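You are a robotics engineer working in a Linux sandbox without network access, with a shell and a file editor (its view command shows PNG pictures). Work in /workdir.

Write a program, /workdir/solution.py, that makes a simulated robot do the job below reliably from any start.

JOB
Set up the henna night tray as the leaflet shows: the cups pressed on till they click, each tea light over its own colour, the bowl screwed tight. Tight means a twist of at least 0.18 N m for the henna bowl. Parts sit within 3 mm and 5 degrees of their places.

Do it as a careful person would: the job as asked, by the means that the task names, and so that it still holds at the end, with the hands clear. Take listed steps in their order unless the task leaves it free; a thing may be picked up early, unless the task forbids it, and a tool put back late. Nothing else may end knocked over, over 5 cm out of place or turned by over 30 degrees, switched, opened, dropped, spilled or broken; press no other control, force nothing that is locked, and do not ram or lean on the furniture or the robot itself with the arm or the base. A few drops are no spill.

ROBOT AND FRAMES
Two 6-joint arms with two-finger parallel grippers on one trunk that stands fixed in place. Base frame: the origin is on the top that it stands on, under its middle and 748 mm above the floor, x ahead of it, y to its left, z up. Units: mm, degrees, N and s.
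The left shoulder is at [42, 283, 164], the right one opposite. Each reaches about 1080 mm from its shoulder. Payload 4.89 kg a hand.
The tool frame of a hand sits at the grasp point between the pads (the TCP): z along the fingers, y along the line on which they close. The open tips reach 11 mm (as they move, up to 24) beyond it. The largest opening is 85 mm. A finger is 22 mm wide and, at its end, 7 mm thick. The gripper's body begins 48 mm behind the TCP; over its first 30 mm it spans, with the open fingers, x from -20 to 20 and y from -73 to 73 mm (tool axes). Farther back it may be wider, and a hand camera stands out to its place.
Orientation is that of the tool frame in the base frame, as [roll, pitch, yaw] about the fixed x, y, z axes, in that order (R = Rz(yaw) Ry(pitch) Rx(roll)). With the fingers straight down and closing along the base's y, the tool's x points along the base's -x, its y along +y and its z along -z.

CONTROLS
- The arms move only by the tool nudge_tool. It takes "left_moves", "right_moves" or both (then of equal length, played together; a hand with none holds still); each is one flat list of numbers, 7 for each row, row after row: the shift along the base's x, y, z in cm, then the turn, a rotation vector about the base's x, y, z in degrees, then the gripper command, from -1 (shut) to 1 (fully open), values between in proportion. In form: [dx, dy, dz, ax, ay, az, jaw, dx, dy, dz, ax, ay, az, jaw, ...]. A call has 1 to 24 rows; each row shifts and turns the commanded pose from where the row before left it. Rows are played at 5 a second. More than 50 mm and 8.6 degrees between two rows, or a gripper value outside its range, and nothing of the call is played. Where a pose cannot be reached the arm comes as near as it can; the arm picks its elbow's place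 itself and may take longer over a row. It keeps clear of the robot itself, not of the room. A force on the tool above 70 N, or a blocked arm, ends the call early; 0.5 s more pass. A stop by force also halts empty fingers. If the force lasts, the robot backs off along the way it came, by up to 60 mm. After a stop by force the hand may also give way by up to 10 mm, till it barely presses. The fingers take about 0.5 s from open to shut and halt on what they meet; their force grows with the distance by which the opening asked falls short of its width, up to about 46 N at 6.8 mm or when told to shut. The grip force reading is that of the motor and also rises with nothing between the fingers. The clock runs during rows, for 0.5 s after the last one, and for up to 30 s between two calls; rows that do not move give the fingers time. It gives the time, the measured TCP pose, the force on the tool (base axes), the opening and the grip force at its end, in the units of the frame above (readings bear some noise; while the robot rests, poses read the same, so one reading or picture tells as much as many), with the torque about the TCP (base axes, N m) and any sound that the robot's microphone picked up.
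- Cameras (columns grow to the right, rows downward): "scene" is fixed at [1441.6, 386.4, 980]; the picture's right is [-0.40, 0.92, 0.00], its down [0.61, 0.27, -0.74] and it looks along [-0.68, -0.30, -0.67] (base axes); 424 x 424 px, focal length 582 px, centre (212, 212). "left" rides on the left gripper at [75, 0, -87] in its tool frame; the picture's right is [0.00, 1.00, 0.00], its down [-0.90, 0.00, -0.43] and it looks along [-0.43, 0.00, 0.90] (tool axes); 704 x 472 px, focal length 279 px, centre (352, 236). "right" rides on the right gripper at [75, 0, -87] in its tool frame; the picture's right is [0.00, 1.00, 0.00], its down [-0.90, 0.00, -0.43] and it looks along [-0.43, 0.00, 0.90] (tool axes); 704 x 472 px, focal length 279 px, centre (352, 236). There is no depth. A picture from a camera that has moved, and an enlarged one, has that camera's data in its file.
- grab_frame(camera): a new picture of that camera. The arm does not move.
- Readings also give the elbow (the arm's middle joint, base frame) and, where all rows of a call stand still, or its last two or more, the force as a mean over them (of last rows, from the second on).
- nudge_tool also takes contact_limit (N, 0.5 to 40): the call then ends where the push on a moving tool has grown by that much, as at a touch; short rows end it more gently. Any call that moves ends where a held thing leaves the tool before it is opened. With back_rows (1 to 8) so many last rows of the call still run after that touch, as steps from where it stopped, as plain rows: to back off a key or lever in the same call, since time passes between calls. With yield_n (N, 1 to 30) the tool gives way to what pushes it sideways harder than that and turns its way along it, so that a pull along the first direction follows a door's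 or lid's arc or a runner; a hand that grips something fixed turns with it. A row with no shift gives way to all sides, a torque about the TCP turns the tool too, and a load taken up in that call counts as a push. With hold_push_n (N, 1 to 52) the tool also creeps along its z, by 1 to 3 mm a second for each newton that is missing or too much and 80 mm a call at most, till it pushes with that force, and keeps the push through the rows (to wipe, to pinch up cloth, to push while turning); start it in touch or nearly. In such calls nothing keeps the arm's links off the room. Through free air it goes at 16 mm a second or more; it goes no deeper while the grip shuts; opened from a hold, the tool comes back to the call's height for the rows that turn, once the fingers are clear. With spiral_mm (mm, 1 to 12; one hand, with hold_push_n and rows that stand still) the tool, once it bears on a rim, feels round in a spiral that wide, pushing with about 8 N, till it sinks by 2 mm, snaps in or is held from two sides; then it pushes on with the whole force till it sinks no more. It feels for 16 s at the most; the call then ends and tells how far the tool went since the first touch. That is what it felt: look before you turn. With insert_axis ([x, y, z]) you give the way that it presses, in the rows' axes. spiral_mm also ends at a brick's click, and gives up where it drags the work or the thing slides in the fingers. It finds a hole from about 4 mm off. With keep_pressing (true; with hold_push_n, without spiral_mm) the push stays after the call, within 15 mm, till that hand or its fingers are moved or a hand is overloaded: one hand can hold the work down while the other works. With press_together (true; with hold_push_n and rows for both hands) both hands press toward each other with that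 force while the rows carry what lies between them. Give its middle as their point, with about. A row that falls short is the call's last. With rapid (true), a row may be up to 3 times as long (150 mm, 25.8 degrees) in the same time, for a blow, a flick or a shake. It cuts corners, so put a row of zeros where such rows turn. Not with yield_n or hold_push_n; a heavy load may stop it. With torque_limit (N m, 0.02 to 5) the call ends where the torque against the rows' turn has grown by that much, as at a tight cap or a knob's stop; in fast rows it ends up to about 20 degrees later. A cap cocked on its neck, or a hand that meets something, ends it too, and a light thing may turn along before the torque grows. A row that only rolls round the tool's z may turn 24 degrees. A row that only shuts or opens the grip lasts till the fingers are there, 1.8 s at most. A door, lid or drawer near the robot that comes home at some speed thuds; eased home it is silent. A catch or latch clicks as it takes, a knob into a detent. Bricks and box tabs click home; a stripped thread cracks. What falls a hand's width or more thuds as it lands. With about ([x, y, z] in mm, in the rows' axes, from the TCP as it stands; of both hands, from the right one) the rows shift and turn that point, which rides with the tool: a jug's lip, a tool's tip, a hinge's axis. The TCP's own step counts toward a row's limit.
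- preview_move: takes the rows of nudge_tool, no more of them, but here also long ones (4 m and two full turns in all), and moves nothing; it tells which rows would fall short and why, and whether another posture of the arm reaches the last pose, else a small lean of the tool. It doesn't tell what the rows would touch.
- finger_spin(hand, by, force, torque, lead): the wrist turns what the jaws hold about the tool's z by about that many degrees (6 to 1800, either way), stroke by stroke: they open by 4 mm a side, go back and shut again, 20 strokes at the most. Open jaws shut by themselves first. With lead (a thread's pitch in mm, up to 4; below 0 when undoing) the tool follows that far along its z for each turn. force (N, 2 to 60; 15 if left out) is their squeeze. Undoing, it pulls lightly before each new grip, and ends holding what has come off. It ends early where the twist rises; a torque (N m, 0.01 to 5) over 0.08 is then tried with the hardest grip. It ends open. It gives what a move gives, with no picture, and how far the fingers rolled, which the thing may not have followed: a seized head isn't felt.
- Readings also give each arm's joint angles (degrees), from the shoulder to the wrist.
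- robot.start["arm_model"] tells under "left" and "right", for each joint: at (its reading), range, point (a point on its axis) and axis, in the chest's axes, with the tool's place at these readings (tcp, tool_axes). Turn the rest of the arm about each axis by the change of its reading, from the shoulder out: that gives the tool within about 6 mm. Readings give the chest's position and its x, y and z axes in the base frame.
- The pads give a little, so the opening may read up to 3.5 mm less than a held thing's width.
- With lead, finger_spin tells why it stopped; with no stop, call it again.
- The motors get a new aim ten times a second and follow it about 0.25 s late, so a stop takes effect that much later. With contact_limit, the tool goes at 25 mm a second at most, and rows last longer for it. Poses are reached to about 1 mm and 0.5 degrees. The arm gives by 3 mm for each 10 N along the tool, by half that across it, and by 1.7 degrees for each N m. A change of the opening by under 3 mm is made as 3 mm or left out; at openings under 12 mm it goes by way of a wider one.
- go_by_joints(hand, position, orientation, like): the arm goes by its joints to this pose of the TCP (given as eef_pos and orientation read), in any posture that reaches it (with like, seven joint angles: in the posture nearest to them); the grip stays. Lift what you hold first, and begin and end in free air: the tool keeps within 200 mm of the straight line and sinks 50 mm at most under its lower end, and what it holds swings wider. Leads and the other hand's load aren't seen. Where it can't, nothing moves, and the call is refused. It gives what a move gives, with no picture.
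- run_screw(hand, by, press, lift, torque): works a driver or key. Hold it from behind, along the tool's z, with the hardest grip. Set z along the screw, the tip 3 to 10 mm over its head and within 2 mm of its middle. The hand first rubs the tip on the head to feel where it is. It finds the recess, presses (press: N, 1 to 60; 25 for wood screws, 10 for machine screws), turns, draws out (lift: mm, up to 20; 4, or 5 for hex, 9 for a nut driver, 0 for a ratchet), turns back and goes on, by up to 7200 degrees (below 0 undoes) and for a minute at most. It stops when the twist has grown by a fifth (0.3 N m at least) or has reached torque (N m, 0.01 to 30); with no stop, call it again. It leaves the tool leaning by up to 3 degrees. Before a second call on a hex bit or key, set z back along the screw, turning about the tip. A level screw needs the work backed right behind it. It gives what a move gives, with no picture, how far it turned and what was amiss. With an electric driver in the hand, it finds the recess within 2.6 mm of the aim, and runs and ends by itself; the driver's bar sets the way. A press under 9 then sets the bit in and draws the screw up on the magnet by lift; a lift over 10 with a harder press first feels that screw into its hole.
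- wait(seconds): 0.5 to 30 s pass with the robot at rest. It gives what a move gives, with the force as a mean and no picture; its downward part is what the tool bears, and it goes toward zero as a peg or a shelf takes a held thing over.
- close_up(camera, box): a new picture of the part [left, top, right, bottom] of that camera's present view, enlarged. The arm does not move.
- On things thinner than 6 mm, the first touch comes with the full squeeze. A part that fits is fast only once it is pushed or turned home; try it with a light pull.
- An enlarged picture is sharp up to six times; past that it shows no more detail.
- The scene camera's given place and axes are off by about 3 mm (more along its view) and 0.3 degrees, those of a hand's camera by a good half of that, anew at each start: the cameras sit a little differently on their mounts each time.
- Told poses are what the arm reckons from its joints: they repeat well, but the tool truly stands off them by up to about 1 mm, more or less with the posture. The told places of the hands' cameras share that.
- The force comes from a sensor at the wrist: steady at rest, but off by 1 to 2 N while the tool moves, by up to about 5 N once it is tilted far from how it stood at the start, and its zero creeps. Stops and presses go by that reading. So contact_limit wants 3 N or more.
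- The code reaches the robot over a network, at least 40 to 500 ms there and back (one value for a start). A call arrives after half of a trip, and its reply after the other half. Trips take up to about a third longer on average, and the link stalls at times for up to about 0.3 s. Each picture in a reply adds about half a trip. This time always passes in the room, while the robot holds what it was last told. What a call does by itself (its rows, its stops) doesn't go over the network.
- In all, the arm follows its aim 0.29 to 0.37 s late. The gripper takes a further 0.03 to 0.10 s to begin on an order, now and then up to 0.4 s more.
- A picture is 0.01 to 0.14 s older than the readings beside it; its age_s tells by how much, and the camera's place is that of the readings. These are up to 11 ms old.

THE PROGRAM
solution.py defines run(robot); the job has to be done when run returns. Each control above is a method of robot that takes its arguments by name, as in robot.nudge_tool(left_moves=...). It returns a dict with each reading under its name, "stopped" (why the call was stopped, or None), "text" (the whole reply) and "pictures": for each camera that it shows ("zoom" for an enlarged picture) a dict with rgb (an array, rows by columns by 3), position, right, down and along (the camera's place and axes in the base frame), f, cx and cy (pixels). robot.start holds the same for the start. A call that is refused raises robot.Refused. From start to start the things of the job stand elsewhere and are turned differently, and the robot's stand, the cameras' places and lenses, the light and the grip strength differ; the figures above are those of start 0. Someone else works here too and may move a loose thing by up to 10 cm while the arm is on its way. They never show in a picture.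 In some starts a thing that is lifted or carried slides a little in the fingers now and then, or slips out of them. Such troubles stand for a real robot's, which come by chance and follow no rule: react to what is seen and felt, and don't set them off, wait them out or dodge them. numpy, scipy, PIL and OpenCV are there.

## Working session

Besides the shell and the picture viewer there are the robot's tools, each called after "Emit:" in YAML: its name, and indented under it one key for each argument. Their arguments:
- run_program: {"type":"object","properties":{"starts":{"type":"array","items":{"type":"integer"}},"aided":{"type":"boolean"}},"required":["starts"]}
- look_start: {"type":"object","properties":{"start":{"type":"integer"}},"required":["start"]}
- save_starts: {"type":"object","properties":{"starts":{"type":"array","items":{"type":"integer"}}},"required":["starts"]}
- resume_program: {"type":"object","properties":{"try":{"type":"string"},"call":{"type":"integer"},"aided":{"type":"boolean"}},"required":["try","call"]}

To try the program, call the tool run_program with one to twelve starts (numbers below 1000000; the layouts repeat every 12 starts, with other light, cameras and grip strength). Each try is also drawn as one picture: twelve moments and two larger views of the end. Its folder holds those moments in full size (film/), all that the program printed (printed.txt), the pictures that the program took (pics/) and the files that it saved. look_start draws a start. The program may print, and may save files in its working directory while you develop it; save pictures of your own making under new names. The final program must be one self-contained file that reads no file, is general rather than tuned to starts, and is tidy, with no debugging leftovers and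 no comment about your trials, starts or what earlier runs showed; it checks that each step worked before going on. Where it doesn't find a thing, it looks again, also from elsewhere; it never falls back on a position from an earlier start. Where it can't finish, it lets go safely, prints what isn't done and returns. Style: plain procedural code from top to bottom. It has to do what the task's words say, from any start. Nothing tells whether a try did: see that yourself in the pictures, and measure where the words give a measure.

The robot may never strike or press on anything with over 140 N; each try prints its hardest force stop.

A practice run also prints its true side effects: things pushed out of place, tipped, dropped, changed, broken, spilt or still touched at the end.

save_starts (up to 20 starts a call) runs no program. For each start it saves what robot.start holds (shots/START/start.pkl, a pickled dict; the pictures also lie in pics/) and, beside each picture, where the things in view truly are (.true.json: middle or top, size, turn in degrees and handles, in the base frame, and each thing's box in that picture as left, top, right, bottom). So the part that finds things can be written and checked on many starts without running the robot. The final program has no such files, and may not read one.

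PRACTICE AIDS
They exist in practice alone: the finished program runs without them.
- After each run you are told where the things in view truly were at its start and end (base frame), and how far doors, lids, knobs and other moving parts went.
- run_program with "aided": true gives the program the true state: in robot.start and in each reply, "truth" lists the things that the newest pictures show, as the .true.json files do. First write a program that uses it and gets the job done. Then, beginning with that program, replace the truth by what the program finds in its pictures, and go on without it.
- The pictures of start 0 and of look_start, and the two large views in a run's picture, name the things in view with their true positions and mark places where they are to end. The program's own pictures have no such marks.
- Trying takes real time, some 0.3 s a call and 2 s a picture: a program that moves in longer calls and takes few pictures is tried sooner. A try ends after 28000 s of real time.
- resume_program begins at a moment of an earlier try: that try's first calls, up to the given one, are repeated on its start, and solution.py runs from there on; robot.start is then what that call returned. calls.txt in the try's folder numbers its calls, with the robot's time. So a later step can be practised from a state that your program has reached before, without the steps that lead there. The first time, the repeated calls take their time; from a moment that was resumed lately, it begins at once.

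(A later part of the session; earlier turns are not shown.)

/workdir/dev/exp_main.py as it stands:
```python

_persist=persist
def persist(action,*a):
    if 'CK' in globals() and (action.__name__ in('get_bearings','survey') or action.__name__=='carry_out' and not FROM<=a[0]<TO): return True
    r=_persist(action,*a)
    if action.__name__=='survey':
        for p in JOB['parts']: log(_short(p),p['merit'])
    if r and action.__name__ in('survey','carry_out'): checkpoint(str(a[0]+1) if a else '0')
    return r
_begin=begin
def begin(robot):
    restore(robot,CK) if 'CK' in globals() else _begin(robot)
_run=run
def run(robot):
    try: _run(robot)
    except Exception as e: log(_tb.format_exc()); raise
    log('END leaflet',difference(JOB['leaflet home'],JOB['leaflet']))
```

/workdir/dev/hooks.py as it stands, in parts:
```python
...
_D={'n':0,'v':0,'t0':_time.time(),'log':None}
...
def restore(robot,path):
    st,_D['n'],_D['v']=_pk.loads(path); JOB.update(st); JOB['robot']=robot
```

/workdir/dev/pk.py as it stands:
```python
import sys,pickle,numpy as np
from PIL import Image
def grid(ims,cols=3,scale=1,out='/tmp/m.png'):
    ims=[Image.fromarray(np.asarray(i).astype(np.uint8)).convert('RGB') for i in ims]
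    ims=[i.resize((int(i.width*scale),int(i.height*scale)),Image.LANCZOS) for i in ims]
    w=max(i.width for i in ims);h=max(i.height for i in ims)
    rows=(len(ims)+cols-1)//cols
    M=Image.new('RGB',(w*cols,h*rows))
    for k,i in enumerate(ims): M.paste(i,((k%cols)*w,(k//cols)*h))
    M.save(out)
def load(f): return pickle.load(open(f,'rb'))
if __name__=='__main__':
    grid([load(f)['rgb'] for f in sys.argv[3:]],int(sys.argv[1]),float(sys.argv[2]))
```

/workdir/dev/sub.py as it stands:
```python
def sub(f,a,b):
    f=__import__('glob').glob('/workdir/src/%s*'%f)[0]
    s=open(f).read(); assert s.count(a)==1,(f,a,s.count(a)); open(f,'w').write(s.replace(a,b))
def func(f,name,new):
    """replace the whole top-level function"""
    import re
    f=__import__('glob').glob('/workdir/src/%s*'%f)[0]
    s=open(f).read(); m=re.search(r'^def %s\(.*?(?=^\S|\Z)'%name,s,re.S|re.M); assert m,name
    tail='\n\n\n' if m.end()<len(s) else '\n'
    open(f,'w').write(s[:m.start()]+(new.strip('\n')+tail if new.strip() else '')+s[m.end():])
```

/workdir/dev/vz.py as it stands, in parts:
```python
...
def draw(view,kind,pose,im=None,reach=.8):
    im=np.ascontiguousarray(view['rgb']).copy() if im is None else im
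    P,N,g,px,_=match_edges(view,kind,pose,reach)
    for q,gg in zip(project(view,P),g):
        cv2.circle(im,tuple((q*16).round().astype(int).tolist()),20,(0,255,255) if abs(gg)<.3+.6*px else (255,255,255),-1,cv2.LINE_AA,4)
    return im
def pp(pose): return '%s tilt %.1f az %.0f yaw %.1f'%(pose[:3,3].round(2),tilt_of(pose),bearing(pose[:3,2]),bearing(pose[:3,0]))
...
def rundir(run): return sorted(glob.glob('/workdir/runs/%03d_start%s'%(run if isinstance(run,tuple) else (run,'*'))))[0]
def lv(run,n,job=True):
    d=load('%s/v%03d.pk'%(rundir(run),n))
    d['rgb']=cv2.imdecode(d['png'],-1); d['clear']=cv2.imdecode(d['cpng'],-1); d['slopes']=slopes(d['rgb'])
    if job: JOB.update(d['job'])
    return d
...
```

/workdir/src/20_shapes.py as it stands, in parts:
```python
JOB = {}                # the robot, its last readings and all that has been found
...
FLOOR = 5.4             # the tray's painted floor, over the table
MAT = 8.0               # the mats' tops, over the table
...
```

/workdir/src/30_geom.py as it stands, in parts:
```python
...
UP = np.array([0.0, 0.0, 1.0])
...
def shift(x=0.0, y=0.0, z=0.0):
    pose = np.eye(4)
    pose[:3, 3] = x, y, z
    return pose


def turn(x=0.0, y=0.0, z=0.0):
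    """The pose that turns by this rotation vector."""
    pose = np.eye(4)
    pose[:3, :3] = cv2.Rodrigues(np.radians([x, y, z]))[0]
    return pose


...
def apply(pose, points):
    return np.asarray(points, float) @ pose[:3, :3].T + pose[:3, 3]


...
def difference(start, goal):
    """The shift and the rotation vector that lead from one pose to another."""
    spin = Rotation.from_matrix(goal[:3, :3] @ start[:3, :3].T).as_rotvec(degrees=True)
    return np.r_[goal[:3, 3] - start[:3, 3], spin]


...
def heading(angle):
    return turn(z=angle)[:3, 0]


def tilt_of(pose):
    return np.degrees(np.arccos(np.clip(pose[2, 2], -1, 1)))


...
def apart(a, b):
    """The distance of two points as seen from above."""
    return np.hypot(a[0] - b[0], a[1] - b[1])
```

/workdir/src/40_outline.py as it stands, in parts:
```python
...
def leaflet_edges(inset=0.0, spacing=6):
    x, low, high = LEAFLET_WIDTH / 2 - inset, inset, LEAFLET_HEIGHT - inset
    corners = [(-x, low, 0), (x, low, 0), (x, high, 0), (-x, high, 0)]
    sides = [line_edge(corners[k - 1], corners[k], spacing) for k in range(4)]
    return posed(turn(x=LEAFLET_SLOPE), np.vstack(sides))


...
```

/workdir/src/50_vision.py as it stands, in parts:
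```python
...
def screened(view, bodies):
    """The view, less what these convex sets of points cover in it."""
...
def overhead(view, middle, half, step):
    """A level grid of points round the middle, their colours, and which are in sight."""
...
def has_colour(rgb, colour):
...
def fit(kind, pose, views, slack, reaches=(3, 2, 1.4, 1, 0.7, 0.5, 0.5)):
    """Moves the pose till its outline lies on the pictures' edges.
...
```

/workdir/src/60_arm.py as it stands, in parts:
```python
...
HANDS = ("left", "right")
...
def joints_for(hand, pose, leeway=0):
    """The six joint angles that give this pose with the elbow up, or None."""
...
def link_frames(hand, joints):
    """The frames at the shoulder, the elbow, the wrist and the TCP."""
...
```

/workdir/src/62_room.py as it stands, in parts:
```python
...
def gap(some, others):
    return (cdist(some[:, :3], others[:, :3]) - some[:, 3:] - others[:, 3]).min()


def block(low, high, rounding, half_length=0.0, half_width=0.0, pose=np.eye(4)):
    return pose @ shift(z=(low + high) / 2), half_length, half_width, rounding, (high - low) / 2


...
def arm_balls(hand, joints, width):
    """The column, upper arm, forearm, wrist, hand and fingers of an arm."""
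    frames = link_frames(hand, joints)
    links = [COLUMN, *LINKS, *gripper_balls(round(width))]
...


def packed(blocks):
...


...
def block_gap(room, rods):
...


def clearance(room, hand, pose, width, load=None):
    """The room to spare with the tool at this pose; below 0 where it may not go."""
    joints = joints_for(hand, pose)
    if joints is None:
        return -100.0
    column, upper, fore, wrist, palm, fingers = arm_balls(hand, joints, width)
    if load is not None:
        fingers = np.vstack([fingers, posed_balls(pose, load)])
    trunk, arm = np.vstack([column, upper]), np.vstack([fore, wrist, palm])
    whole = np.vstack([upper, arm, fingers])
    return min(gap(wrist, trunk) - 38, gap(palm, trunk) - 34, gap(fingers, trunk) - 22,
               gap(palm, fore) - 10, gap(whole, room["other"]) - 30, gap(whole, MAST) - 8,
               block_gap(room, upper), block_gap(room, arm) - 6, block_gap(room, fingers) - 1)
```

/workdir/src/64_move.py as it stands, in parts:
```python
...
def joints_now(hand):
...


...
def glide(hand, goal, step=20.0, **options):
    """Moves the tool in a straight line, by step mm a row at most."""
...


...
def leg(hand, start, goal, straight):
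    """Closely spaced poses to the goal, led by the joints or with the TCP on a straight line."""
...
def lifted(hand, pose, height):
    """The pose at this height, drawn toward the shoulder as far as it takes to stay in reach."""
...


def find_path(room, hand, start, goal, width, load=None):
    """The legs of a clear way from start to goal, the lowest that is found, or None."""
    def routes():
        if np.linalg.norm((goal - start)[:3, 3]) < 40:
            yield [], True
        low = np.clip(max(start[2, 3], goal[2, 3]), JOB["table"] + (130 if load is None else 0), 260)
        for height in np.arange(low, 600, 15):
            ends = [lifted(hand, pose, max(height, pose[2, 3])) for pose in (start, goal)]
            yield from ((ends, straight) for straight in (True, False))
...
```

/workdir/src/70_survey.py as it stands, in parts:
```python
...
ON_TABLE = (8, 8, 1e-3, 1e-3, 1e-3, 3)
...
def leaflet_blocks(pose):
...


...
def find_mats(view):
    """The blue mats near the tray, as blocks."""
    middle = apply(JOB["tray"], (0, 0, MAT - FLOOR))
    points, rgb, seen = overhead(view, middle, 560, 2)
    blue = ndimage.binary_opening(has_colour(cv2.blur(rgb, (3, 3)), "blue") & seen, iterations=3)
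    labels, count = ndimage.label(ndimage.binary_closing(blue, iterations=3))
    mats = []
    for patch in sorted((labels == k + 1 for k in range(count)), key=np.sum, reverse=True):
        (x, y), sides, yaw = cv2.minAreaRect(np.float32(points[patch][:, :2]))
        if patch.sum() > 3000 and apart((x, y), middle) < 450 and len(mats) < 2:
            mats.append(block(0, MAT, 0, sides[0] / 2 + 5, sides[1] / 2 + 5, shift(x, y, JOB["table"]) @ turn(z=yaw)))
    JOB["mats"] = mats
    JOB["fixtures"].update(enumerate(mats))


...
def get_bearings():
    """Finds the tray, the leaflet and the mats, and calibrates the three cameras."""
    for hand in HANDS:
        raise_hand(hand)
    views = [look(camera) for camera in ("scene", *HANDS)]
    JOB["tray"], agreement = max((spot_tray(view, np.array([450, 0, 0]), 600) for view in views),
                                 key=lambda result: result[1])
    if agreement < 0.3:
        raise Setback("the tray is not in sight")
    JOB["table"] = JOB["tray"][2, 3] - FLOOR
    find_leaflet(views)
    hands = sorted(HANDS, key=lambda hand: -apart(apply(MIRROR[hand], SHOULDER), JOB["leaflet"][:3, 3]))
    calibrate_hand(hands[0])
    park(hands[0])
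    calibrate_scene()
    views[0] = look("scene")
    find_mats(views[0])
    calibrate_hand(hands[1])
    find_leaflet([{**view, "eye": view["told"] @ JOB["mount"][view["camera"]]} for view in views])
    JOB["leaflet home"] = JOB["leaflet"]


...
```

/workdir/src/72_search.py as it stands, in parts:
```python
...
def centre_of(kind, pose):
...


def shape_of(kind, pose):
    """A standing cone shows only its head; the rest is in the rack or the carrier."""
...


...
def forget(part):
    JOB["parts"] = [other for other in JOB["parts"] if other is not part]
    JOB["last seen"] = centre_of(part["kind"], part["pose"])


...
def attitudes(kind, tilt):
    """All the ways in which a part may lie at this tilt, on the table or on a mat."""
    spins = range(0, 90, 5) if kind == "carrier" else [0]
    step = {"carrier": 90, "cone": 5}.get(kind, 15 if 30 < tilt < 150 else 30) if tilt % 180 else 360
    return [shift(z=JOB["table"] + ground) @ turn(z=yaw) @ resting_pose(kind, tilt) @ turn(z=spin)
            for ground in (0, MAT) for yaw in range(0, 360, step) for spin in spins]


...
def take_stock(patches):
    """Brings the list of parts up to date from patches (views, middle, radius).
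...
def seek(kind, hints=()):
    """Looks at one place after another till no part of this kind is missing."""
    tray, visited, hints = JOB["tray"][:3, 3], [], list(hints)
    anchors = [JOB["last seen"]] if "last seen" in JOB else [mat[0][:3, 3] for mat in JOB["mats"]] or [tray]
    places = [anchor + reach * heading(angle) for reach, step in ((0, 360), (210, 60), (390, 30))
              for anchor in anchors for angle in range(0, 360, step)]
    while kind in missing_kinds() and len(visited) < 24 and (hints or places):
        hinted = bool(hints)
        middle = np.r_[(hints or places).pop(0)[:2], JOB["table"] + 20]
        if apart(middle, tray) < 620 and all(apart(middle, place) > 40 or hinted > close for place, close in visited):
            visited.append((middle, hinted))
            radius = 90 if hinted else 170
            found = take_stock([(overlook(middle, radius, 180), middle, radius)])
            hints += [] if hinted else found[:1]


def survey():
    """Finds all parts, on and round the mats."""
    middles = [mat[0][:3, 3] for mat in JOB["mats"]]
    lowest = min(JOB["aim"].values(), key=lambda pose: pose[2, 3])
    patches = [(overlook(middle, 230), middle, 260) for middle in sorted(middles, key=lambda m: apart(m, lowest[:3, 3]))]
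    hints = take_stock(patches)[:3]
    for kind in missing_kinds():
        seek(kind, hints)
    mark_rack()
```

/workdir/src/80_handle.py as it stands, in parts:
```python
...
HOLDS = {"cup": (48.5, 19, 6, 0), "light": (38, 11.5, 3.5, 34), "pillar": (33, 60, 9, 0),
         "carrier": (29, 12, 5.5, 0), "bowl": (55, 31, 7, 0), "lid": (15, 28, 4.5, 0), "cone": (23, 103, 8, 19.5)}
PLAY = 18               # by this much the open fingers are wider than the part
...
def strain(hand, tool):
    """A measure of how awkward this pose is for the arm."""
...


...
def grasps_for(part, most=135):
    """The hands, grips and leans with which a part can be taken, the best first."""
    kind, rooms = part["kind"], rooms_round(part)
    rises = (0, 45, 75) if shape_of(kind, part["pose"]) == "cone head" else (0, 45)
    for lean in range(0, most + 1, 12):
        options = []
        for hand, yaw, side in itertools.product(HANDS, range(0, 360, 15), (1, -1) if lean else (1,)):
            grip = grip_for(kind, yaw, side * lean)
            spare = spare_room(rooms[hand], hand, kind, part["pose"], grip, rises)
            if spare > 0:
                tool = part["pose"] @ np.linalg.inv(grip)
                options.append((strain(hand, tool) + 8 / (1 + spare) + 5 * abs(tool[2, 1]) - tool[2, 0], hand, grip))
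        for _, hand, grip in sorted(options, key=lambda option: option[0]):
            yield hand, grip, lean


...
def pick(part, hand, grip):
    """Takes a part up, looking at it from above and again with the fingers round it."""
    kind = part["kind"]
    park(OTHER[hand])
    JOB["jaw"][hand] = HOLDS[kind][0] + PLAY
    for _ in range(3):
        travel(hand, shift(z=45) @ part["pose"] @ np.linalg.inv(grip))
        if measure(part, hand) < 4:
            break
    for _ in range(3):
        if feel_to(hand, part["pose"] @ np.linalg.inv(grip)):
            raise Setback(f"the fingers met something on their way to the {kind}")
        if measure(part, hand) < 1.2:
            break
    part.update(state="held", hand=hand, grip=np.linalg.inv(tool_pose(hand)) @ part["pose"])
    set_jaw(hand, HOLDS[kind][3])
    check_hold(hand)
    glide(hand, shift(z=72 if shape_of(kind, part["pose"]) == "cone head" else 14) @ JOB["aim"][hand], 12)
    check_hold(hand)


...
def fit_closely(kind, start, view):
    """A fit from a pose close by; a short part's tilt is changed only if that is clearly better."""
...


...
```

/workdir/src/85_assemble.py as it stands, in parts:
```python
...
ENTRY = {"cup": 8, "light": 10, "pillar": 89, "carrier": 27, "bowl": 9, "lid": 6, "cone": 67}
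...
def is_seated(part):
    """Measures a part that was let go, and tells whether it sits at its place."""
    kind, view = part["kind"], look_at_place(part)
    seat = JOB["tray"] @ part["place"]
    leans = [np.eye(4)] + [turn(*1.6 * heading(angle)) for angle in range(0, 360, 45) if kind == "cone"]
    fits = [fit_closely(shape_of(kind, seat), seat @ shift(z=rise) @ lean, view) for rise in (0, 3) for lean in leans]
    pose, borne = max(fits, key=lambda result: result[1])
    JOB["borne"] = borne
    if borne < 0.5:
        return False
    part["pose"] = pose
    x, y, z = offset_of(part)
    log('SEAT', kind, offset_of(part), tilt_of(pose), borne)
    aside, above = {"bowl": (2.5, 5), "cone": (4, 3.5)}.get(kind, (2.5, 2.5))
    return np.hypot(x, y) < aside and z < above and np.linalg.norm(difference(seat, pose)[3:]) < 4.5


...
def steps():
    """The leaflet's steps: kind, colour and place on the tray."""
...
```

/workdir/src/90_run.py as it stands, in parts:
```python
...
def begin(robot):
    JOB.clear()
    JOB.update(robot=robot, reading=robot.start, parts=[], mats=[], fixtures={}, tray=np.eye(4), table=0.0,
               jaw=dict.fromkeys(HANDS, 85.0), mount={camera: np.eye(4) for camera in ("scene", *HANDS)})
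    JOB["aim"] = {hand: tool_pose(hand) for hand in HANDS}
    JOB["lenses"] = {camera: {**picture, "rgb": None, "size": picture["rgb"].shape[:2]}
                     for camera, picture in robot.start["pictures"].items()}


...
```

```bash
cd /workdir && cat > /tmp/e.py <<'E'
from sub import *
sub('62','''def clearance(room, hand, pose, width, load=None):
    """The room to spare with the tool at this pose; below 0 where it may not go."""
''','''def clearance(room, hand, pose, width, load=None, margin=0):
    """The room to spare with the tool at this pose; below 0 where it may not go.

    The margin is the further distance that the hand is to keep from the things.
    """
''')
sub('62','''               block_gap(room, upper), block_gap(room, arm) - 6, block_gap(room, fingers) - 1)''',
'''               block_gap(room, upper), block_gap(room, arm) - 6 - margin,
               block_gap(room, fingers) - 1 - margin)''')
func('64','find_path','''def level_routes(hand, start, goal, lowest):
    """Ways that go up, across and down, as (corners, whether straight), the lowest first."""
    if np.linalg.norm((goal - start)[:3, 3]) < 40:
        yield [], True
    for height in np.arange(np.clip(max(start[2, 3], goal[2, 3]), lowest, 260), 600, 15):
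        corners = [lifted(hand, pose, max(height, pose[2, 3])) for pose in (start, goal)]
        yield from ((corners, straight) for straight in (True, False))


def detours(hand, start, goal):
    """Ways by random corners, which stray farther and farther."""
    random = np.random.default_rng(0)
    halfway = (joints_for(hand, start, 4) + joints_for(hand, goal)) / 2
    for scope in np.linspace(0.2, 1, 200):
        first, last = (shift(*random.normal(0, 15 * scope, 2), random.uniform(0, 200 * scope))
                       @ pose @ shift(z=-random.uniform(0, 60 * scope))
                       if pose[2, 3] < 400 else pose for pose in (start, goal))
        middle = link_frames(hand, halfway + random.normal(0, 12 * scope, 6))[3]
        yield [first, shift(z=random.uniform(0, 150 * scope)) @ middle, last], False


def find_path(room, hand, start, goal, width, load=None):
    """The legs of a clear way from start to goal, with a wide margin if it can be had, or None."""
    def is_clear(pose, margin):
        least = min(spare - 1 + max(0, np.linalg.norm((pose - end)[:3, 3]) - 60) / 25
                    for end, spare in ends)
        margin = min(margin, *(apart(pose[:3, 3], end[:3, 3]) / 2 for end, _ in ends))
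        return clearance(room, hand, pose, width, load, margin) >= min(6, least)

    ends = [(end, max(clearance(room, hand, end, width, load), -15)) for end in (start, goal)]
    if ends[1][1] < -3 or joints_for(hand, start, 4) is None:
        return None
    level = list(level_routes(hand, start, goal, JOB["table"] + (130 if load is None else 0)))
    for margin, routes in ((16, level), (8, level), (8, detours(hand, start, goal)),
                           (0, level), (0, detours(hand, start, goal))):
        for corners, straight in routes:
            legs, stops = [], [start, *corners, goal]
            for a, b in zip(stops, stops[1:]):
                if np.abs(difference(a, b)).max() > 0.01:
                    legs.append(leg(hand, a, b, straight or a is start or b is goal))
                    if legs[-1] is None or not all(is_clear(pose, margin) for pose in legs[-1]):
                        break
            else:
                return legs
    return None
''')
sub('70','''        (x, y), sides, yaw = cv2.minAreaRect(np.float32(points[patch][:, :2]))
        if patch.sum() > 3000 and apart((x, y), middle) < 450 and len(mats) < 2:
            mats.append(block(0, MAT, 0, sides[0] / 2 + 5, sides[1] / 2 + 5, shift(x, y, JOB["table"]) @ turn(z=yaw)))
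''','''        patch = ndimage.binary_opening(patch & (tint > 0.5 * np.median(tint[patch])), iterations=4)
        if patch.sum() > 2500 and len(mats) < 2:
            (x, y), sides, yaw = cv2.minAreaRect(np.float32(points[patch][:, :2]))
            if apart((x, y), middle) < 450:
                pose = shift(x, y, JOB["table"]) @ turn(z=yaw)
                mats.append(block(0, MAT, 0, sides[0] / 2 + 5, sides[1] / 2 + 5, pose))
''')
sub('70','''    blue = ndimage.binary_opening(has_colour(cv2.blur(rgb, (3, 3)), "blue") & seen, iterations=3)
''','''    rgb = cv2.blur(rgb, (3, 3))
    tint = rgb @ (-0.7, 0, 1)
    blue = ndimage.binary_opening(has_colour(rgb, "blue") & seen, iterations=3)
''')
sub('80','''"carrier": (29, 12, 5.5, 0)''','''"carrier": (28, 12, 5.5, 0)''')
sub('80','''        for hand, yaw, side in itertools.product(HANDS, range(0, 360, 15), (1, -1) if lean else (1,)):
''','''        for hand, yaw, side in itertools.product(HANDS, yaws, (1, -1) if lean else (1,)):
''')
sub('80','''    for lean in range(0, most + 1, 12):
''','''    yaws = range(0, 360, 45 if kind == "carrier" else 15)      # the carrier's hub has flats
    for lean in range(0, most + 1, 12):
''')
sub('80','''                options.append((strain(hand, tool) + 8 / (1 + spare) + 5 * abs(tool[2, 1]) - tool[2, 0], hand, grip))
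''','''                cost = strain(hand, tool) + 8 / (1 + spare) + 5 * abs(tool[2, 1]) - tool[2, 0]
                options.append((cost + 3 * (kind == "carrier" and yaw % 90 > 0), hand, grip))
''')
sub('80','''    glide(hand, shift(z=72 if shape_of(kind, part["pose"]) == "cone head" else 14) @ JOB["aim"][hand], 12)
''','''    stands_in = tilt_of(part["pose"]) < 20 and (kind == "cone" or "step" in part)
    glide(hand, shift(z=max(14, stands_in * (ENTRY[kind] + 5))) @ JOB["aim"][hand], 12)
''')
sub('85','''    leans = [np.eye(4)] + [turn(*1.6 * heading(angle)) for angle in range(0, 360, 45) if kind == "cone"]
    fits = [fit_closely(shape_of(kind, seat), seat @ shift(z=rise) @ lean, view) for rise in (0, 3) for lean in leans]
''','''    plays = {"cone": [1.6 * heading(angle) for angle in range(0, 360, 45)],
             "carrier": [angle * UP for angle in range(-9, 10, 2)]}.get(kind, [])
    fits = [fit_closely(shape_of(kind, seat), seat @ shift(z=rise) @ turn(*play), view)
            for rise in (0, 3) for play in (0 * UP, *plays)]
''')
sub('85','turn(*play), view)','turn(*spin), view)');sub('85','for play in (0 * UP, *plays)]','for spin in (0 * UP, *spins)]');sub('85','''    plays = {"cone"''','''    spins = {"cone"''')
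sub('85','turn(*spin), view)','turn(*error), view)');sub('85','for spin in (0 * UP, *spins)]','for error in (0 * UP, *errors)]');sub('85','''    spins = {"cone": [1.6 * heading(angle) for angle in range(0, 360, 45)],
''','''    errors = {"cone": [1.6 * heading(angle) for angle in range(0, 360, 45)],
 ''')
sub('72','''    JOB["last seen"] = centre_of(part["kind"], part["pose"])
''','''    JOB["last seen"][part["kind"]] = part["pose"][:3, 3]
''')
sub('72','''    anchors = [JOB["last seen"]] if "last seen" in JOB else [mat[0][:3, 3] for mat in JOB["mats"]] or [tray]
''','''    anchors = [mat[0][:3, 3] for mat in JOB["mats"]] or [tray]
    if kind in JOB["last seen"]:
        anchors = [JOB["last seen"][kind]]
''')
sub('72','''    """All the ways in which a part may lie at this tilt, on the table or on a mat."""
''','''    """All the ways in which a part may lie at this tilt: on the table, a mat or at its place."""
    grounds = {0, MAT}
    if kind in JOB["last seen"] and tilt < 25:
        grounds |= {FLOOR + place[2, 3] for name, _, place in steps() if name == kind}
''')
sub('72','for ground in (0, MAT) for yaw','for ground in grounds for yaw')
sub('90','''    JOB["aim"] = {''','''    JOB["last seen"] = {}
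    JOB["aim"] = {''')
sub('80','''(kind == "cone" or "step" in part)''','''(kind == "cone" or apart(part["pose"][:3, 3], JOB["tray"][:3, 3]) < 10)''')
E
./py /tmp/e.py; cat >> dev/hooks.py <<'E'
_cmd2=command
def command(control,**kw):
    if _time.time()-_D['t0']>2100: raise RuntimeError('dev time guard')
    return _cmd2(control,**kw)
E
sed -i "s/JOB.update(st); JOB\['robot'\]=robot/JOB.update(st); JOB['robot']=robot; JOB['last seen']=JOB.get('last seen') if isinstance(JOB.get('last seen'),dict) else {}/" dev/hooks.py
./mk dev/hooks.py dev/exp_main.py
cat > /tmp/a.py <<'E'
from vz import *
import os
for d in sorted(glob.glob('runs/0*')):
    r=(int(d[5:8]),d.split('start')[1])
    if not os.path.exists(d+'/v014.pk'): continue
    try:
        for n in range(5,12):
            w=lv(r,n)
            if w['camera']=='scene' and w['f']<700: break
        find_mats(w); print(r[1],[(round(m[1]),round(m[2])) for m in JOB['mats']],end='; ')
    except Exception as e: pass
E
./py /tmp/a.py
```

```text
1969 solution.py
15 [(114, 143), (116, 137)]; 0 [(114, 145), (116, 146)]; 1 [(117, 139), (114, 145)]; 10 [(117, 138), (115, 145)]; 11 [(146, 117), (132, 113)]; 14 [(147, 117), (117, 114)]; 21 [(116, 146), (117, 146)]; 4 [(117, 147), (116, 145)]; 5 [(113, 146), (117, 146)]; 6 [(146, 115), (123, 117)]; 7 [(115, 146), (117, 147)]; 8 [(118, 145), (117, 146)]; 15 [(114, 143), (116, 138)]; 25 [(113, 145), (116, 123)]; 29 [(115, 146), (118, 148)]; 30 [(146, 115), (123, 117)]; 33 [(114, 145), (116, 145)]; 34 [(117, 136), (114, 145)]; 
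```

```bash
cd /workdir && cat > /tmp/e.py <<'E'
from sub import *
func('70','find_mats','''def find_mats(views):
    """The blue mats near the tray, as blocks."""
    middle, tint, mats = apply(JOB["tray"], (0, 0, MAT - FLOOR)), 0, []
    for view in views:
        points, rgb, seen = overhead(view, middle, 560, 2)
        rgb = cv2.blur(rgb, (3, 3))
        tint = np.maximum(tint, rgb @ (-0.7, 0, 1) * (has_colour(rgb, "blue") & seen))
    blue = ndimage.binary_opening(tint > 0, iterations=3)
    labels, count = ndimage.label(ndimage.binary_closing(blue, iterations=3))
    for patch in sorted((labels == k + 1 for k in range(count)), key=np.sum, reverse=True):
        patch = ndimage.binary_opening(patch & (tint > 0.6 * np.median(tint[patch])), iterations=5)
        if patch.sum() > 2500 and len(mats) < 2:
            (x, y), sides, yaw = cv2.minAreaRect(np.float32(points[patch][:, :2]))
            if apart((x, y), middle) < 450:
                pose = shift(x, y, JOB["table"]) @ turn(z=yaw)
                mats.append(block(0, MAT, 0, sides[0] / 2 + 5, sides[1] / 2 + 5, pose))
    JOB["mats"] = mats
    JOB["fixtures"].update(enumerate(mats))
''')
sub('70','find_mats(views[0])','find_mats(views[:1])')
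sub('72','''    hints = take_stock(patches)[:3]
''','''    if patches:
        find_mats([view for views, _, _ in patches for view in views])
    hints = take_stock(patches)[:3]
''')
E
./py /tmp/e.py
cat > /tmp/a.py <<'E'
from vz import *
import os
for d in sorted(glob.glob('runs/0*')):
    r=(int(d[5:8]),d.split('start')[1])
    if not os.path.exists(d+'/v014.pk'): continue
    try:
        for n in range(5,12):
            w=lv(r,n)
            if w['camera']=='scene' and w['f']<700: break
        find_mats([w]); a=[(round(m[1]),round(m[2])) for m in JOB['mats']]
        V=[lv(r,n) for n in range(14,20)]; dr=apply(JOB["leaflet"], leaflet_edges(25)[:, :3])
        find_mats([screened(v,[dr]) for v in V])
        print(r[1],a,[(round(m[1]),round(m[2])) for m in JOB['mats']])
    except Exception as e: print(r,e)
E
./py /tmp/a.py | tr -d ' '
```

```text
15[(113,142),(116,136)][(118,148),(118,120)]
0[(113,144),(116,116)][(119,149),(120,147)]
1[(116,138),(113,143)][(118,147),(118,140)]
10[(116,117),(113,145)][(118,148),(118,148)]
11[(146,116),(118,112)][(148,118),(148,118)]
14[(146,116),(112,114)][(148,118),(148,118)]
21[(114,145),(116,119)][(118,148),(118,146)]
4[(116,146),(114,145)][(119,150),(119,148)]
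5[(112,145),(117,121)][(118,148),(118,148)]
6[(145,114),(117,117)][(147,118),(148,118)]
7[(114,145),(116,145)][(119,149),(119,148)]
8[(117,144),(116,115)][(120,149),(118,148)]
15[(113,142),(116,137)][(118,120),(118,148)]
25[(144,113),(116,116)][(118,148),(118,119)]
29[(113,146),(117,147)][(119,148),(118,149)]
30[(145,114),(116,116)][(147,118),(118,118)]
33[(113,144),(116,114)][(118,148),(118,117)]
34[(116,117),(113,144)][(118,148),(118,149)]
```

```bash
cd /workdir && ./mk dev/hooks.py dev/exp_main.py && python3 -m pyflakes solution.py 2>&1 | head -5
```

```text
1971 solution.py
python3.13: No module named pyflakes
```

Emit:
run_program:
  starts: [42,43,44,35,26,27]

```text
start 42: the program ran to its end; ended at 560 s after 258 calls; force stops 0; side effects: none; picture: runs/021_start42/film.png
truly, at the start (base frame, mm): henna tray middle [502.0, 59.0, 39.0], turned 97.0 degrees; turned pillar middle [468.0, 419.0, 31.0], turned 94.0 degrees; cone carrier middle [608.0, 304.0, 9.0], turned 178.0 degrees; domed lid middle [638.0, -137.0, 19.0], turned -145.0 degrees; bridal henna cone middle [399.0, 259.0, 60.0], turned 94.0 degrees; tea light middle [531.0, -235.0, 8.0], turned -20.0 degrees; bridal henna cone middle [395.0, 309.0, 60.0], turned 94.0 degrees; tea light middle [464.0, -237.0, 8.0], turned -59.0 degrees; bridal henna cone middle [392.0, 359.0, 60.0], turned 94.0 degrees; tea light middle [606.0, -234.0, 8.0], turned 94.0 degrees; bridal henna cone middle [389.0, 408.0, 60.0], turned 94.0 degrees; tea light middle [520.0, -168.0, 8.0], turned -49.0 degrees; henna bowl middle [311.0, 420.0, 15.0], turned 35.0 degrees; candle cup middle [431.0, -323.0, 12.0], turned 4.0 degrees; candle cup middle [392.0, -251.0, 12.0], turned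 -180.0 degrees; candle cup middle [366.0, -174.0, 9.0], turned -25.0 degrees
truly, at the end (base frame, mm): henna tray middle [502.0, 59.0, 39.0], turned 97.0 degrees; turned pillar middle [502.0, 59.0, 28.0], turned 59.0 degrees; cone carrier middle [501.0, 59.0, 68.0], turned -173.0 degrees; domed lid middle [638.0, -137.0, 19.0], turned -145.0 degrees; bridal henna cone middle [399.0, 259.0, 60.0], turned 94.0 degrees; tea light middle [425.0, 119.0, 21.0], turned -59.0 degrees; bridal henna cone middle [395.0, 309.0, 60.0], turned 94.0 degrees; tea light middle [441.0, -18.0, 21.0], turned -113.0 degrees; bridal henna cone middle [392.0, 359.0, 60.0], turned 94.0 degrees; tea light middle [579.0, -2.0, 21.0], turned -155.0 degrees; bridal henna cone middle [389.0, 408.0, 60.0], turned 94.0 degrees; tea light middle [562.0, 136.0, 21.0], turned 30.0 degrees; henna bowl middle [311.0, 420.0, 15.0], turned 35.0 degrees; candle cup middle [425.0, 119.0, 9.0], turned 56.0 degrees; candle cup middle [562.0, 136.0, 9.0], turned -98.0 degrees; candle cup middle [579.0, -2.0, 9.0], turned 29.0 degrees
Setback: the right hand did not arrive (None).
Setback: the right hand did not arrive (None).
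Setback: the right hand did not arrive (None).
Setback: the right hand did not arrive (None).
Setback: the right hand did not arrive (None).
Setback: the right hand did not arrive (None).
Setback: the right hand did not arrive (None).
Setback: the right hand did not arrive (None).
Setback: the right hand did not arrive (None).
Not done: setting a bowl.
Not done: setting a lid.
Not done: setting a cone.
Not done: setting a cone.
Not done: setting a cone.
Not done: setting a cone.

start 43: the simulator could not run this start; take another

start 44: the simulator could not run this start; take another

start 35: the program ran to its end; ended at 219 s after 78 calls; force stops 0; side effects: none; picture: runs/021_start35/film.png
truly, at the start (base frame, mm): henna tray middle [351.0, -63.0, 44.0], turned 134.0 degrees; turned pillar middle [74.0, 191.0, 36.0], turned 138.0 degrees; cone carrier middle [206.0, 167.0, 14.0], turned 168.0 degrees; domed lid middle [589.0, -89.0, 24.0], turned -129.0 degrees; bridal henna cone middle [136.0, 28.0, 65.0], turned 138.0 degrees; tea light middle [575.0, -254.0, 13.0], turned -14.0 degrees; bridal henna cone middle [99.0, 62.0, 65.0], turned 138.0 degrees; tea light middle [735.0, -223.0, 13.0], turned 46.0 degrees; bridal henna cone middle [61.0, 95.0, 65.0], turned 138.0 degrees; tea light middle [637.0, -155.0, 13.0], turned -112.0 degrees; bridal henna cone middle [24.0, 128.0, 65.0], turned 138.0 degrees; tea light middle [491.0, -185.0, 13.0], turned -40.0 degrees; henna bowl middle [160.0, 281.0, 25.0], turned 48.0 degrees; candle cup middle [575.0, -390.0, 17.0], turned 25.0 degrees; candle cup middle [500.0, -320.0, 17.0], turned 123.0 degrees; candle cup middle [408.0, -294.0, 14.0], turned 7.0 degrees
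truly, at the end (base frame, mm): henna tray middle [351.0, -63.0, 44.0], turned 134.0 degrees; turned pillar middle [74.0, 191.0, 36.0], turned 138.0 degrees; cone carrier middle [206.0, 167.0, 14.0], turned 168.0 degrees; domed lid middle [589.0, -89.0, 24.0], turned -129.0 degrees; bridal henna cone middle [136.0, 28.0, 65.0], turned 138.0 degrees; tea light middle [575.0, -254.0, 13.0], turned -14.0 degrees; bridal henna cone middle [99.0, 62.0, 65.0], turned 138.0 degrees; tea light middle [735.0, -223.0, 13.0], turned 46.0 degrees; bridal henna cone middle [61.0, 95.0, 65.0], turned 138.0 degrees; tea light middle [637.0, -155.0, 13.0], turned -112.0 degrees; bridal henna cone middle [24.0, 128.0, 65.0], turned 138.0 degrees; tea light middle [491.0, -185.0, 13.0], turned -40.0 degrees; henna bowl middle [160.0, 281.0, 25.0], turned 48.0 degrees; candle cup middle [575.0, -390.0, 17.0], turned 25.0 degrees; candle cup middle [500.0, -320.0, 17.0], turned 123.0 degrees; candle cup middle [408.0, -294.0, 14.0], turned 7.0 degrees
Setback: the fingers met something on their way to the cup.
Setback: the fingers met something on their way to the cup.
Setback: the fingers met something on their way to the cup.
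Setback: the fingers met something on their way to the cup.
Setback: the fingers met something on their way to the cup.
Setback: the fingers met something on their way to the cup.
Setback: the fingers met something on their way to the cup.
Setback: the fingers met something on their way to the cup.
Setback: the fingers met something on their way to the cup.
Not done: setting a cup.
Not done: setting a cup.
Not done: setting a cup.
Not done: setting a cup.
Not done: setting a pink light.
Not done: setting a green light.
Not done: setting a pink light.
Not done: setting a green light.
Not done: setting a pillar.
Not done: setting a carrier.
Not done: setting a bowl.
Not done: setting a lid.
Not done: setting a cone.
Not done: setting a cone.
Not done: setting a cone.
Not done: setting a cone.

start 26: the simulator could not run this start; take another

start 27: the program ran to its end; ended at 752 s after 349 calls; force stops 0; side effects: none; picture: runs/021_start27/film.png
truly, at the start (base frame, mm): henna tray middle [484.0, 24.0, 42.0], turned 90.0 degrees; turned pillar middle [479.0, 399.0, 34.0], turned 88.0 degrees; cone carrier middle [545.0, 281.0, 12.0], turned 118.0 degrees; domed lid middle [583.0, -172.0, 22.0], turned -76.0 degrees; bridal henna cone middle [394.0, 247.0, 63.0], turned 88.0 degrees; tea light middle [535.0, -251.0, 11.0], turned -89.0 degrees; bridal henna cone middle [396.0, 297.0, 63.0], turned 88.0 degrees; tea light middle [603.0, -357.0, 11.0], turned 46.0 degrees; bridal henna cone middle [397.0, 347.0, 63.0], turned 88.0 degrees; tea light middle [592.0, -280.0, 11.0], turned -33.0 degrees; bridal henna cone middle [399.0, 397.0, 63.0], turned 88.0 degrees; tea light middle [459.0, -182.0, 11.0], turned 88.0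 degrees; henna bowl middle [604.0, 389.0, 23.0], turned -2.0 degrees; candle cup middle [376.0, -335.0, 15.0], turned -2.0 degrees; candle cup middle [364.0, -259.0, 15.0], turned -120.0 degrees; candle cup middle [341.0, -183.0, 15.0], turned 84.0 degrees
truly, at the end (base frame, mm): henna tray middle [483.0, 25.0, 42.0], turned 93.0 degrees; turned pillar middle [483.0, 25.0, 31.0], turned 39.0 degrees; cone carrier middle [483.0, 26.0, 71.0], turned 93.0 degrees; domed lid middle [483.0, 25.0, 133.0], turned -58.0 degrees; bridal henna cone middle [486.0, -27.0, 60.0], turned 91.0 degrees; tea light middle [556.0, -41.0, 24.0], turned 19.0 degrees; bridal henna cone middle [534.0, 29.0, 60.0], turned -14.0 degrees; tea light middle [417.0, -48.0, 24.0], turned 18.0 degrees; bridal henna cone middle [480.0, 76.0, 60.0], turned 90.0 degrees; tea light middle [410.0, 91.0, 24.0], turned 20.0 degrees; bridal henna cone middle [433.0, 23.0, 60.0], turned 136.0 degrees; tea light middle [549.0, 98.0, 24.0], turned 91.0 degrees; henna bowl middle [483.0, 25.0, 100.0], turned -74.0 degrees; candle cup middle [410.0, 91.0, 12.0], turned 134.0 degrees; candle cup middle [549.0, 98.0, 12.0], turned -132.0 degrees; candle cup middle [556.0, -40.0, 12.0], turned -169.0 degrees
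```

```bash
cd /workdir; ./sm 21 170 8
```

```text
== 021_start27 349 752.1 s nudge_tool
[207 v59] > make_room (<bowl  loose [604.2,389.1,2.5] t0.1/109 y-0.0>)
[349 v99] END leaflet [ 0.65 -0.45  0.48 -0.19 -0.2  -0.24]
== 021_start35 78 218.7 s nudge_tool
[43 v20] !! pick ('the fingers met something on their way to the cup') 
[47 v21] !! pick ('the fingers met something on their way to the cup') 
[51 v22] !! pick ('the fingers met something on their way to the cup') 
[55 v23] !! pick ('the fingers met something on their way to the cup') 
[59 v24] !! pick ('the fingers met something on their way to the cup') 
[63 v25] !! pick ('the fingers met something on their way to the cup') 
[67 v26] !! pick ('the fingers met something on their way to the cup') 
[71 v27] !! pick ('the fingers met something on their way to the cup') 
== 021_start42 258 559.9 s nudge_tool
[181 v51] > make_room (<pillar red loose [468.3,418.7,-0.3] t0.0/129 y0.0>)
[222 v63] > make_room (<bowl  loose [327.5,418.8,4.1] t60.1/175 y179.9>)
[236 v67]    . nudge_ r 19  [165.4,210.5,322.4] [-155.3,-14.2,-63.8] F [0.8,-0.3,0.1] Mz 0.04 w 72.7 0.0 ['right hand out of reach,approached as far as the arm can: row 4
[236 v67] !! pick ('the right hand did not arrive (None)') 
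[236 v67] > make_room (<bowl  loose [327.5,418.8,4.1] t60.1/175 y179.9>)
[237 v67]    . nudge_ r 16  [166.6,211.9,321.7] [-155.6,-14.3,-63.2] F [0.4,0.0,0.0] Mz 0.02 w 72.7 0.1 ['right hand out of reach,approached as far as the arm can: row 1 
[237 v67] !! pick ('the right hand did not arrive (None)') 
[237 v67] > make_room (<bowl  loose [327.5,418.8,4.1] t60.1/175 y179.9>)
```

```bash
cd /workdir && ./lg 21 35 37 47 200 | grep -v '\] <[lpb]\|\] <c[oa]'; ./lg 21 42 222 237 420 | grep -v ' [lr] [0-9]  \[\| {cl'; cat > /tmp/a.py <<'E'
from vz import *
v=lv((21,'35'),21); ims=[v['rgb']]
for p in JOB['parts']:
    if p['kind']=='cup': ims[0]=draw(v,'cup',p['pose'],ims[0].copy())
f=sorted(glob.glob(rundir((21,'42'))+'/film/*'))
print(f[-4:])
im=cv2.imread(f[-4])[...,::-1]; ims.append(cv2.resize(im,(int(472*im.shape[1]/im.shape[0]),472)))
cv2.imwrite('/tmp/m.png',np.hstack(ims)[...,::-1])
E
./py /tmp/a.py
```

```text
[38 v19] = overlook ([580.76,-233.26,0.61],230) -> (v17,v18,v19)  
[38 v19] = take_stock ((((v14,v15,v16),[165.44,171.79,0.61],260),((v17,v18,v19),[580.76,-233.26,0.61],260))) -> ()  
[38 v19] <cup  loose [620.1,-305.3,4.5] t0.1/64 y0.0> 1.365148129160196
[38 v19] <cup  loose [501.1,-320.3,4.4] t0.1/120 y-0.0> 1.2408863719593954
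[38 v19] <cup  loose [575.6,-390.2,3.7] t0.0/-177 y0.0> 1.062732018433
[38 v19] <cup  loose [410.2,-290.1,2.1] t21.9/-125 y-120.0> 0.9213087575437505
[38 v19] CHECKPOINT 0 call 38
[38 v19] > seek (cup)
[38 v19] = choose_grasp (cup,[69.3,69.3,0.0] t0.0/0 y0.0) -> (left,[0.0,-0.0,34.0] t180.0/90 y165.0,None)  
[38 v19] > pick (cup,left,[0.0,-0.0,34.0] t180.0/90 y165.0)
[39 v19]  r 19  [164.1,-239.7,709.1] [179.9,-0.1,-160.4] F [0.3,0.3,0.4] Mz -0.03 w 85.2 0.1 
[40 v19]  l 24  [401.5,-298.7,134.8] [-176.1,-21.5,44.2] F [0.8,-0.1,0.8] Mz 0.06 w 66.4 0.0 
[41 v19]  l 3  [402.7,-301.1,78.5] [-175.8,-21.5,43.8] F [0.7,-0.1,0.5] Mz 0.07 w 66.4 0.0 
[42 v20] = measure (cup,left) -> 0.77 borne 0.97 
[43 v20]  l 9 {cl: 5.0} [403.1,-300.2,47.7] [-177.5,-22.0,43.7] F [0.8,-0.2,0.2] Mz 0.06 w 66.4 0.1 [row 8 (left hand): TOUCH]
[43 v20] !! pick Setback(the fingers met something on their way to the cup) 
[43 v20] > back_off (left)
[44 v20]  l 10 {cl: 15} [402.8,-300.1,93.1] [-177.5,-22.0,43.7] F [1.0,0.1,-0.3] Mz 0.05 w 66.4 0.0 
[44 v20] > back_off (right)
[44 v20] > seek (cup)
[44 v20] = choose_grasp (cup,[69.3,69.3,0.0] t0.0/0 y0.0) -> (left,[0.0,-0.0,34.0] t180.0/90 y165.0,None)  
[44 v20] > pick (cup,left,[0.0,-0.0,34.0] t180.0/90 y165.0)
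[45 v20]  l 2  [402.6,-300.2,79.2] [-178.7,-22.1,44.1] F [1.1,0.1,0.8] Mz 0.07 w 66.4 0.0 
[46 v21] = measure (cup,left) -> 0.22 borne 0.99 
[47 v21]  l 10 {cl: 5.0} [403.3,-300.0,47.7] [-178.7,-22.0,44.1] F [1.6,0.3,-0.1] Mz 0.07 w 66.4 0.1 [row 10 (left hand): TOUCH]
[47 v21] !! pick Setback(the fingers met something on their way to the cup) 
[47 v21] > back_off (left)
[222 v63] = measure_tray (v63) -> None borne 0.93 [501.2,59.6,-2.7] t0.0/-35 y-83.1
[222 v63] SEAT carrier [-0.19  0.3  -0.11] 0.00023391372444186713 0.8996960486322189
[222 v63] CHECKPOINT 10 call 222
[222 v63] > seek (bowl)
[222 v63] > make_room (bowl)
[223 v63]  l 19  [161.8,238.6,708.8] [-179.7,0.0,159.6] F [0.5,-0.2,-0.3] Mz -0.02 w 46.4 0.1 
[224 v63]  r 14  [118.3,94.4,289.4] [-149.5,0.1,-99.9] F [0.5,-0.9,0.5] Mz 0.08 w 45.2 0.1 
[226 v65] = measure_leaflet (right) -> 1.59 borne 0.68 
[235 v67] = measure_leaflet (right) -> 3.62 borne 0.71 
[235 v67] = make_room (bowl) -> True  
[235 v67] = choose_grasp (bowl,[0.0,0.0,80.0] t0.0/0 y0.0) -> (right,[18.2,-0.0,37.9] t144.0/180 y180.0,[469.7,338.4,-0.5] t0.0/0 y120.0)  
[235 v67] > pick (bowl,right,[18.2,-0.0,37.9] t144.0/180 y180.0)
[236 v67]  r 19  [165.4,210.5,322.4] [-155.3,-14.2,-63.8] F [0.8,-0.3,0.1] Mz 0.04 w 72.7 0.0 [right hand out of reach,approached as far as the arm can: row 4 (row 4: the arm would meet the other arm; short by 14.0 mm and 3.0 degrees)]
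[236 v67] !! pick Setback(the right hand did not arrive (None)) 
[236 v67] > back_off (left)
[236 v67] > back_off (right)
[236 v67] > seek (bowl)
[236 v67] > make_room (bowl)
[236 v67] = make_room (bowl) -> False  
[236 v67] = choose_grasp (bowl,[0.0,0.0,80.0] t0.0/0 y0.0) -> (right,[18.2,-0.0,37.9] t144.0/180 y180.0,[469.7,338.4,-0.5] t0.0/0 y120.0)  
[236 v67] > pick (bowl,right,[18.2,-0.0,37.9] t144.0/180 y180.0)
[237 v67]  r 16  [166.6,211.9,321.7] [-155.6,-14.3,-63.2] F [0.4,0.0,0.0] Mz 0.02 w 72.7 0.1 [right hand out of reach,approached as far as the arm can: row 1 (row 1: the arm would meet the other arm; short by 26.0 mm and 6.0 degrees)]
[237 v67] !! pick Setback(the right hand did not arrive (None)) 
[237 v67] > back_off (left)
[237 v67] > back_off (right)
[237 v67] > seek (bowl)
[237 v67] > make_room (bowl)
[237 v67] = make_room (bowl) -> False  
[237 v67] = choose_grasp (bowl,[0.0,0.0,80.0] t0.0/0 y0.0) -> (right,[18.2,-0.0,37.9] t144.0/180 y180.0,[469.7,338.4,-0.5] t0.0/0 y120.0)  
[237 v67] > pick (bowl,right,[18.2,-0.0,37.9] t144.0/180 y180.0)
['/workdir/runs/021_start42/film/08_309s.png', '/workdir/runs/021_start42/film/09_397s.png', '/workdir/runs/021_start42/film/10_468s.png', '/workdir/runs/021_start42/film/11_560s.png']
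```

View /tmp/m.png

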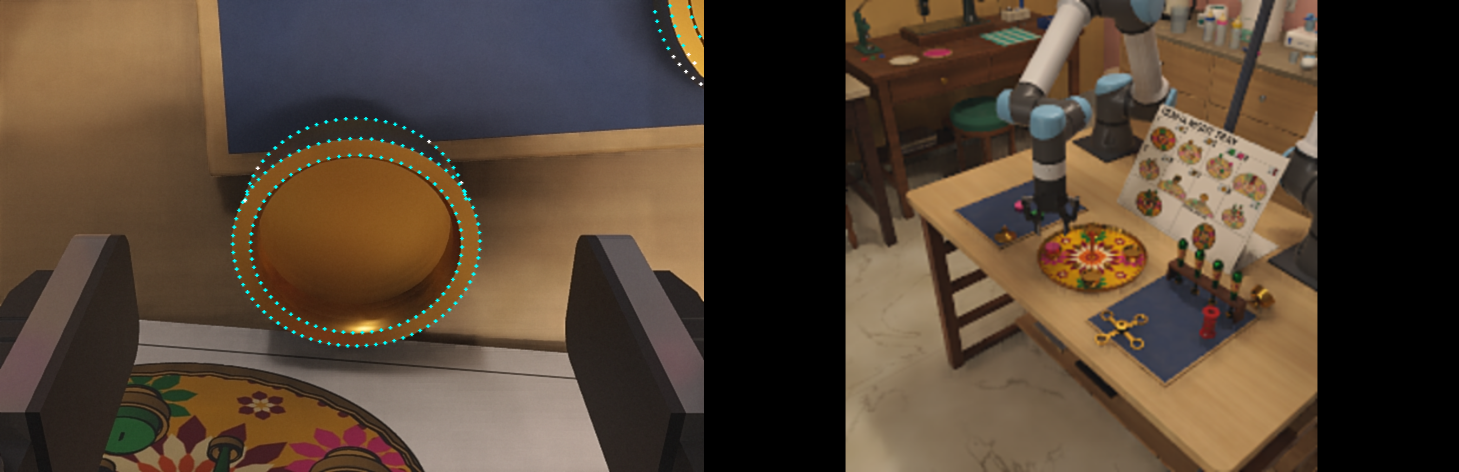

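```bash
cd /workdir && cat > /tmp/a.py <<'E'
from vz import *
def P(p,o):
    T=shift(*p); T[:3,:3]=Rotation.from_euler('xyz',o,degrees=True).as_matrix(); return T
v=lv((21,'35'),21); T=P([403.3,-300.0,47.7],[-178.7,-22.0,44.1]); print(pp(JOB['leaflet']))
leaf=packed(leaflet_blocks(JOB['leaflet']).values())
B=arm_balls('left',joints_for('left',T),66); print([round(block_gap(leaf,b),1) for b in B]); print([round(block_gap(leaf,b[None]),1) for b in B[4]])
V=[lv((21,'35'),n,False) for n in (16,19,20,21,17,18)]
for w in V: w['eye']=w['told']@JOB['mount'][w['camera']]
for k in ([0,1],[0,1,2],[0,1,4,5],[0,1,2,4,5]):
    for sl in (ON_TABLE,(8,8,1,1,1,3)):
        p,b=fit('leaflet',JOB['leaflet'],[V[i] for i in k],sl,(10,8,6,4,3,2,2)); print(k,pp(p),round(b,2))
v=lv((21,'42'),67); print(joints_now('left'))
for T in (P([165.4,210.5,322.4],[-155.3,-14.2,-63.8]),P([166.6,211.9,321.7],[-155.6,-14.3,-63.2])):
    j=joints_for('right',T); A=arm_balls('right',j,73); L=arm_balls('left',joints_now('left'),46); print(j); print(np.array([[gap(a,l) for l in L] for a in A]).round()[2:5])
E
./py /tmp/a.py | sed 's/np.float64//g'; grep -h -o 'would meet[^;]*' runs/*/log.txt | sort | uniq -c; python3 - <<'E'
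import json,glob
for f in glob.glob('/workdir/shots/11/**/*scene*.true.json',recursive=True): print([t for t in json.load(open(f)) if 'leaf' in str(t)])
E
```

```text
[ 304.27 -213.56   -3.87] tilt 0.0 az 139 yaw 130.5
[(419.4), (204.4), (164.9), (33.5), (13.8), (26.1)]
[(13.8), (17.4), (21.0), (24.7), (28.3), (31.9), (35.5), (24.0), (24.9), (25.8), (26.7), (27.7), (28.6), (104.3), (90.7), (77.0)]
[0, 1] [ 296.32 -214.48   -3.87] tilt 0.0 az 138 yaw 130.3 0.33
[0, 1] [ 297.1  -214.89   -3.74] tilt 0.2 az 108 yaw 130.4 0.33
[0, 1, 2] [ 299.1  -213.77   -3.87] tilt 0.0 az 138 yaw 130.5 0.29
[0, 1, 2] [ 300.98 -215.9    -3.15] tilt 1.3 az 151 yaw 130.9 0.36
[0, 1, 4, 5] [ 299.79 -216.34   -3.87] tilt 0.0 az 142 yaw 131.9 0.56
[0, 1, 4, 5] [ 301.31 -216.43   -2.27] tilt 1.1 az 101 yaw 131.1 0.81
[0, 1, 2, 4, 5] [ 300.63 -216.86   -3.87] tilt 0.0 az 136 yaw 130.9 0.46
[0, 1, 2, 4, 5] [ 301.42 -216.34   -2.18] tilt 1.1 az 98 yaw 131.0 0.8
[ 20.3 -10.   29.9  19.8  89.7  -0.1]
[ 78.63  17.9   78.23 101.19 117.85 -41.95]
[[393. 205. 207. 365. 202. 158.]
 [319.  47.  50. 336. 190. 137.]
 [217.  49.  52. 338. 192. 139.]]
[ 78.47  18.07  78.07 101.3  117.62 -42.7 ]
[[392. 205. 208. 365. 202. 157.]
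 [318.  48.  51. 336. 190. 136.]
 [216.  50.  53. 338. 192. 138.]]
      9 would meet the other arm
[]
```

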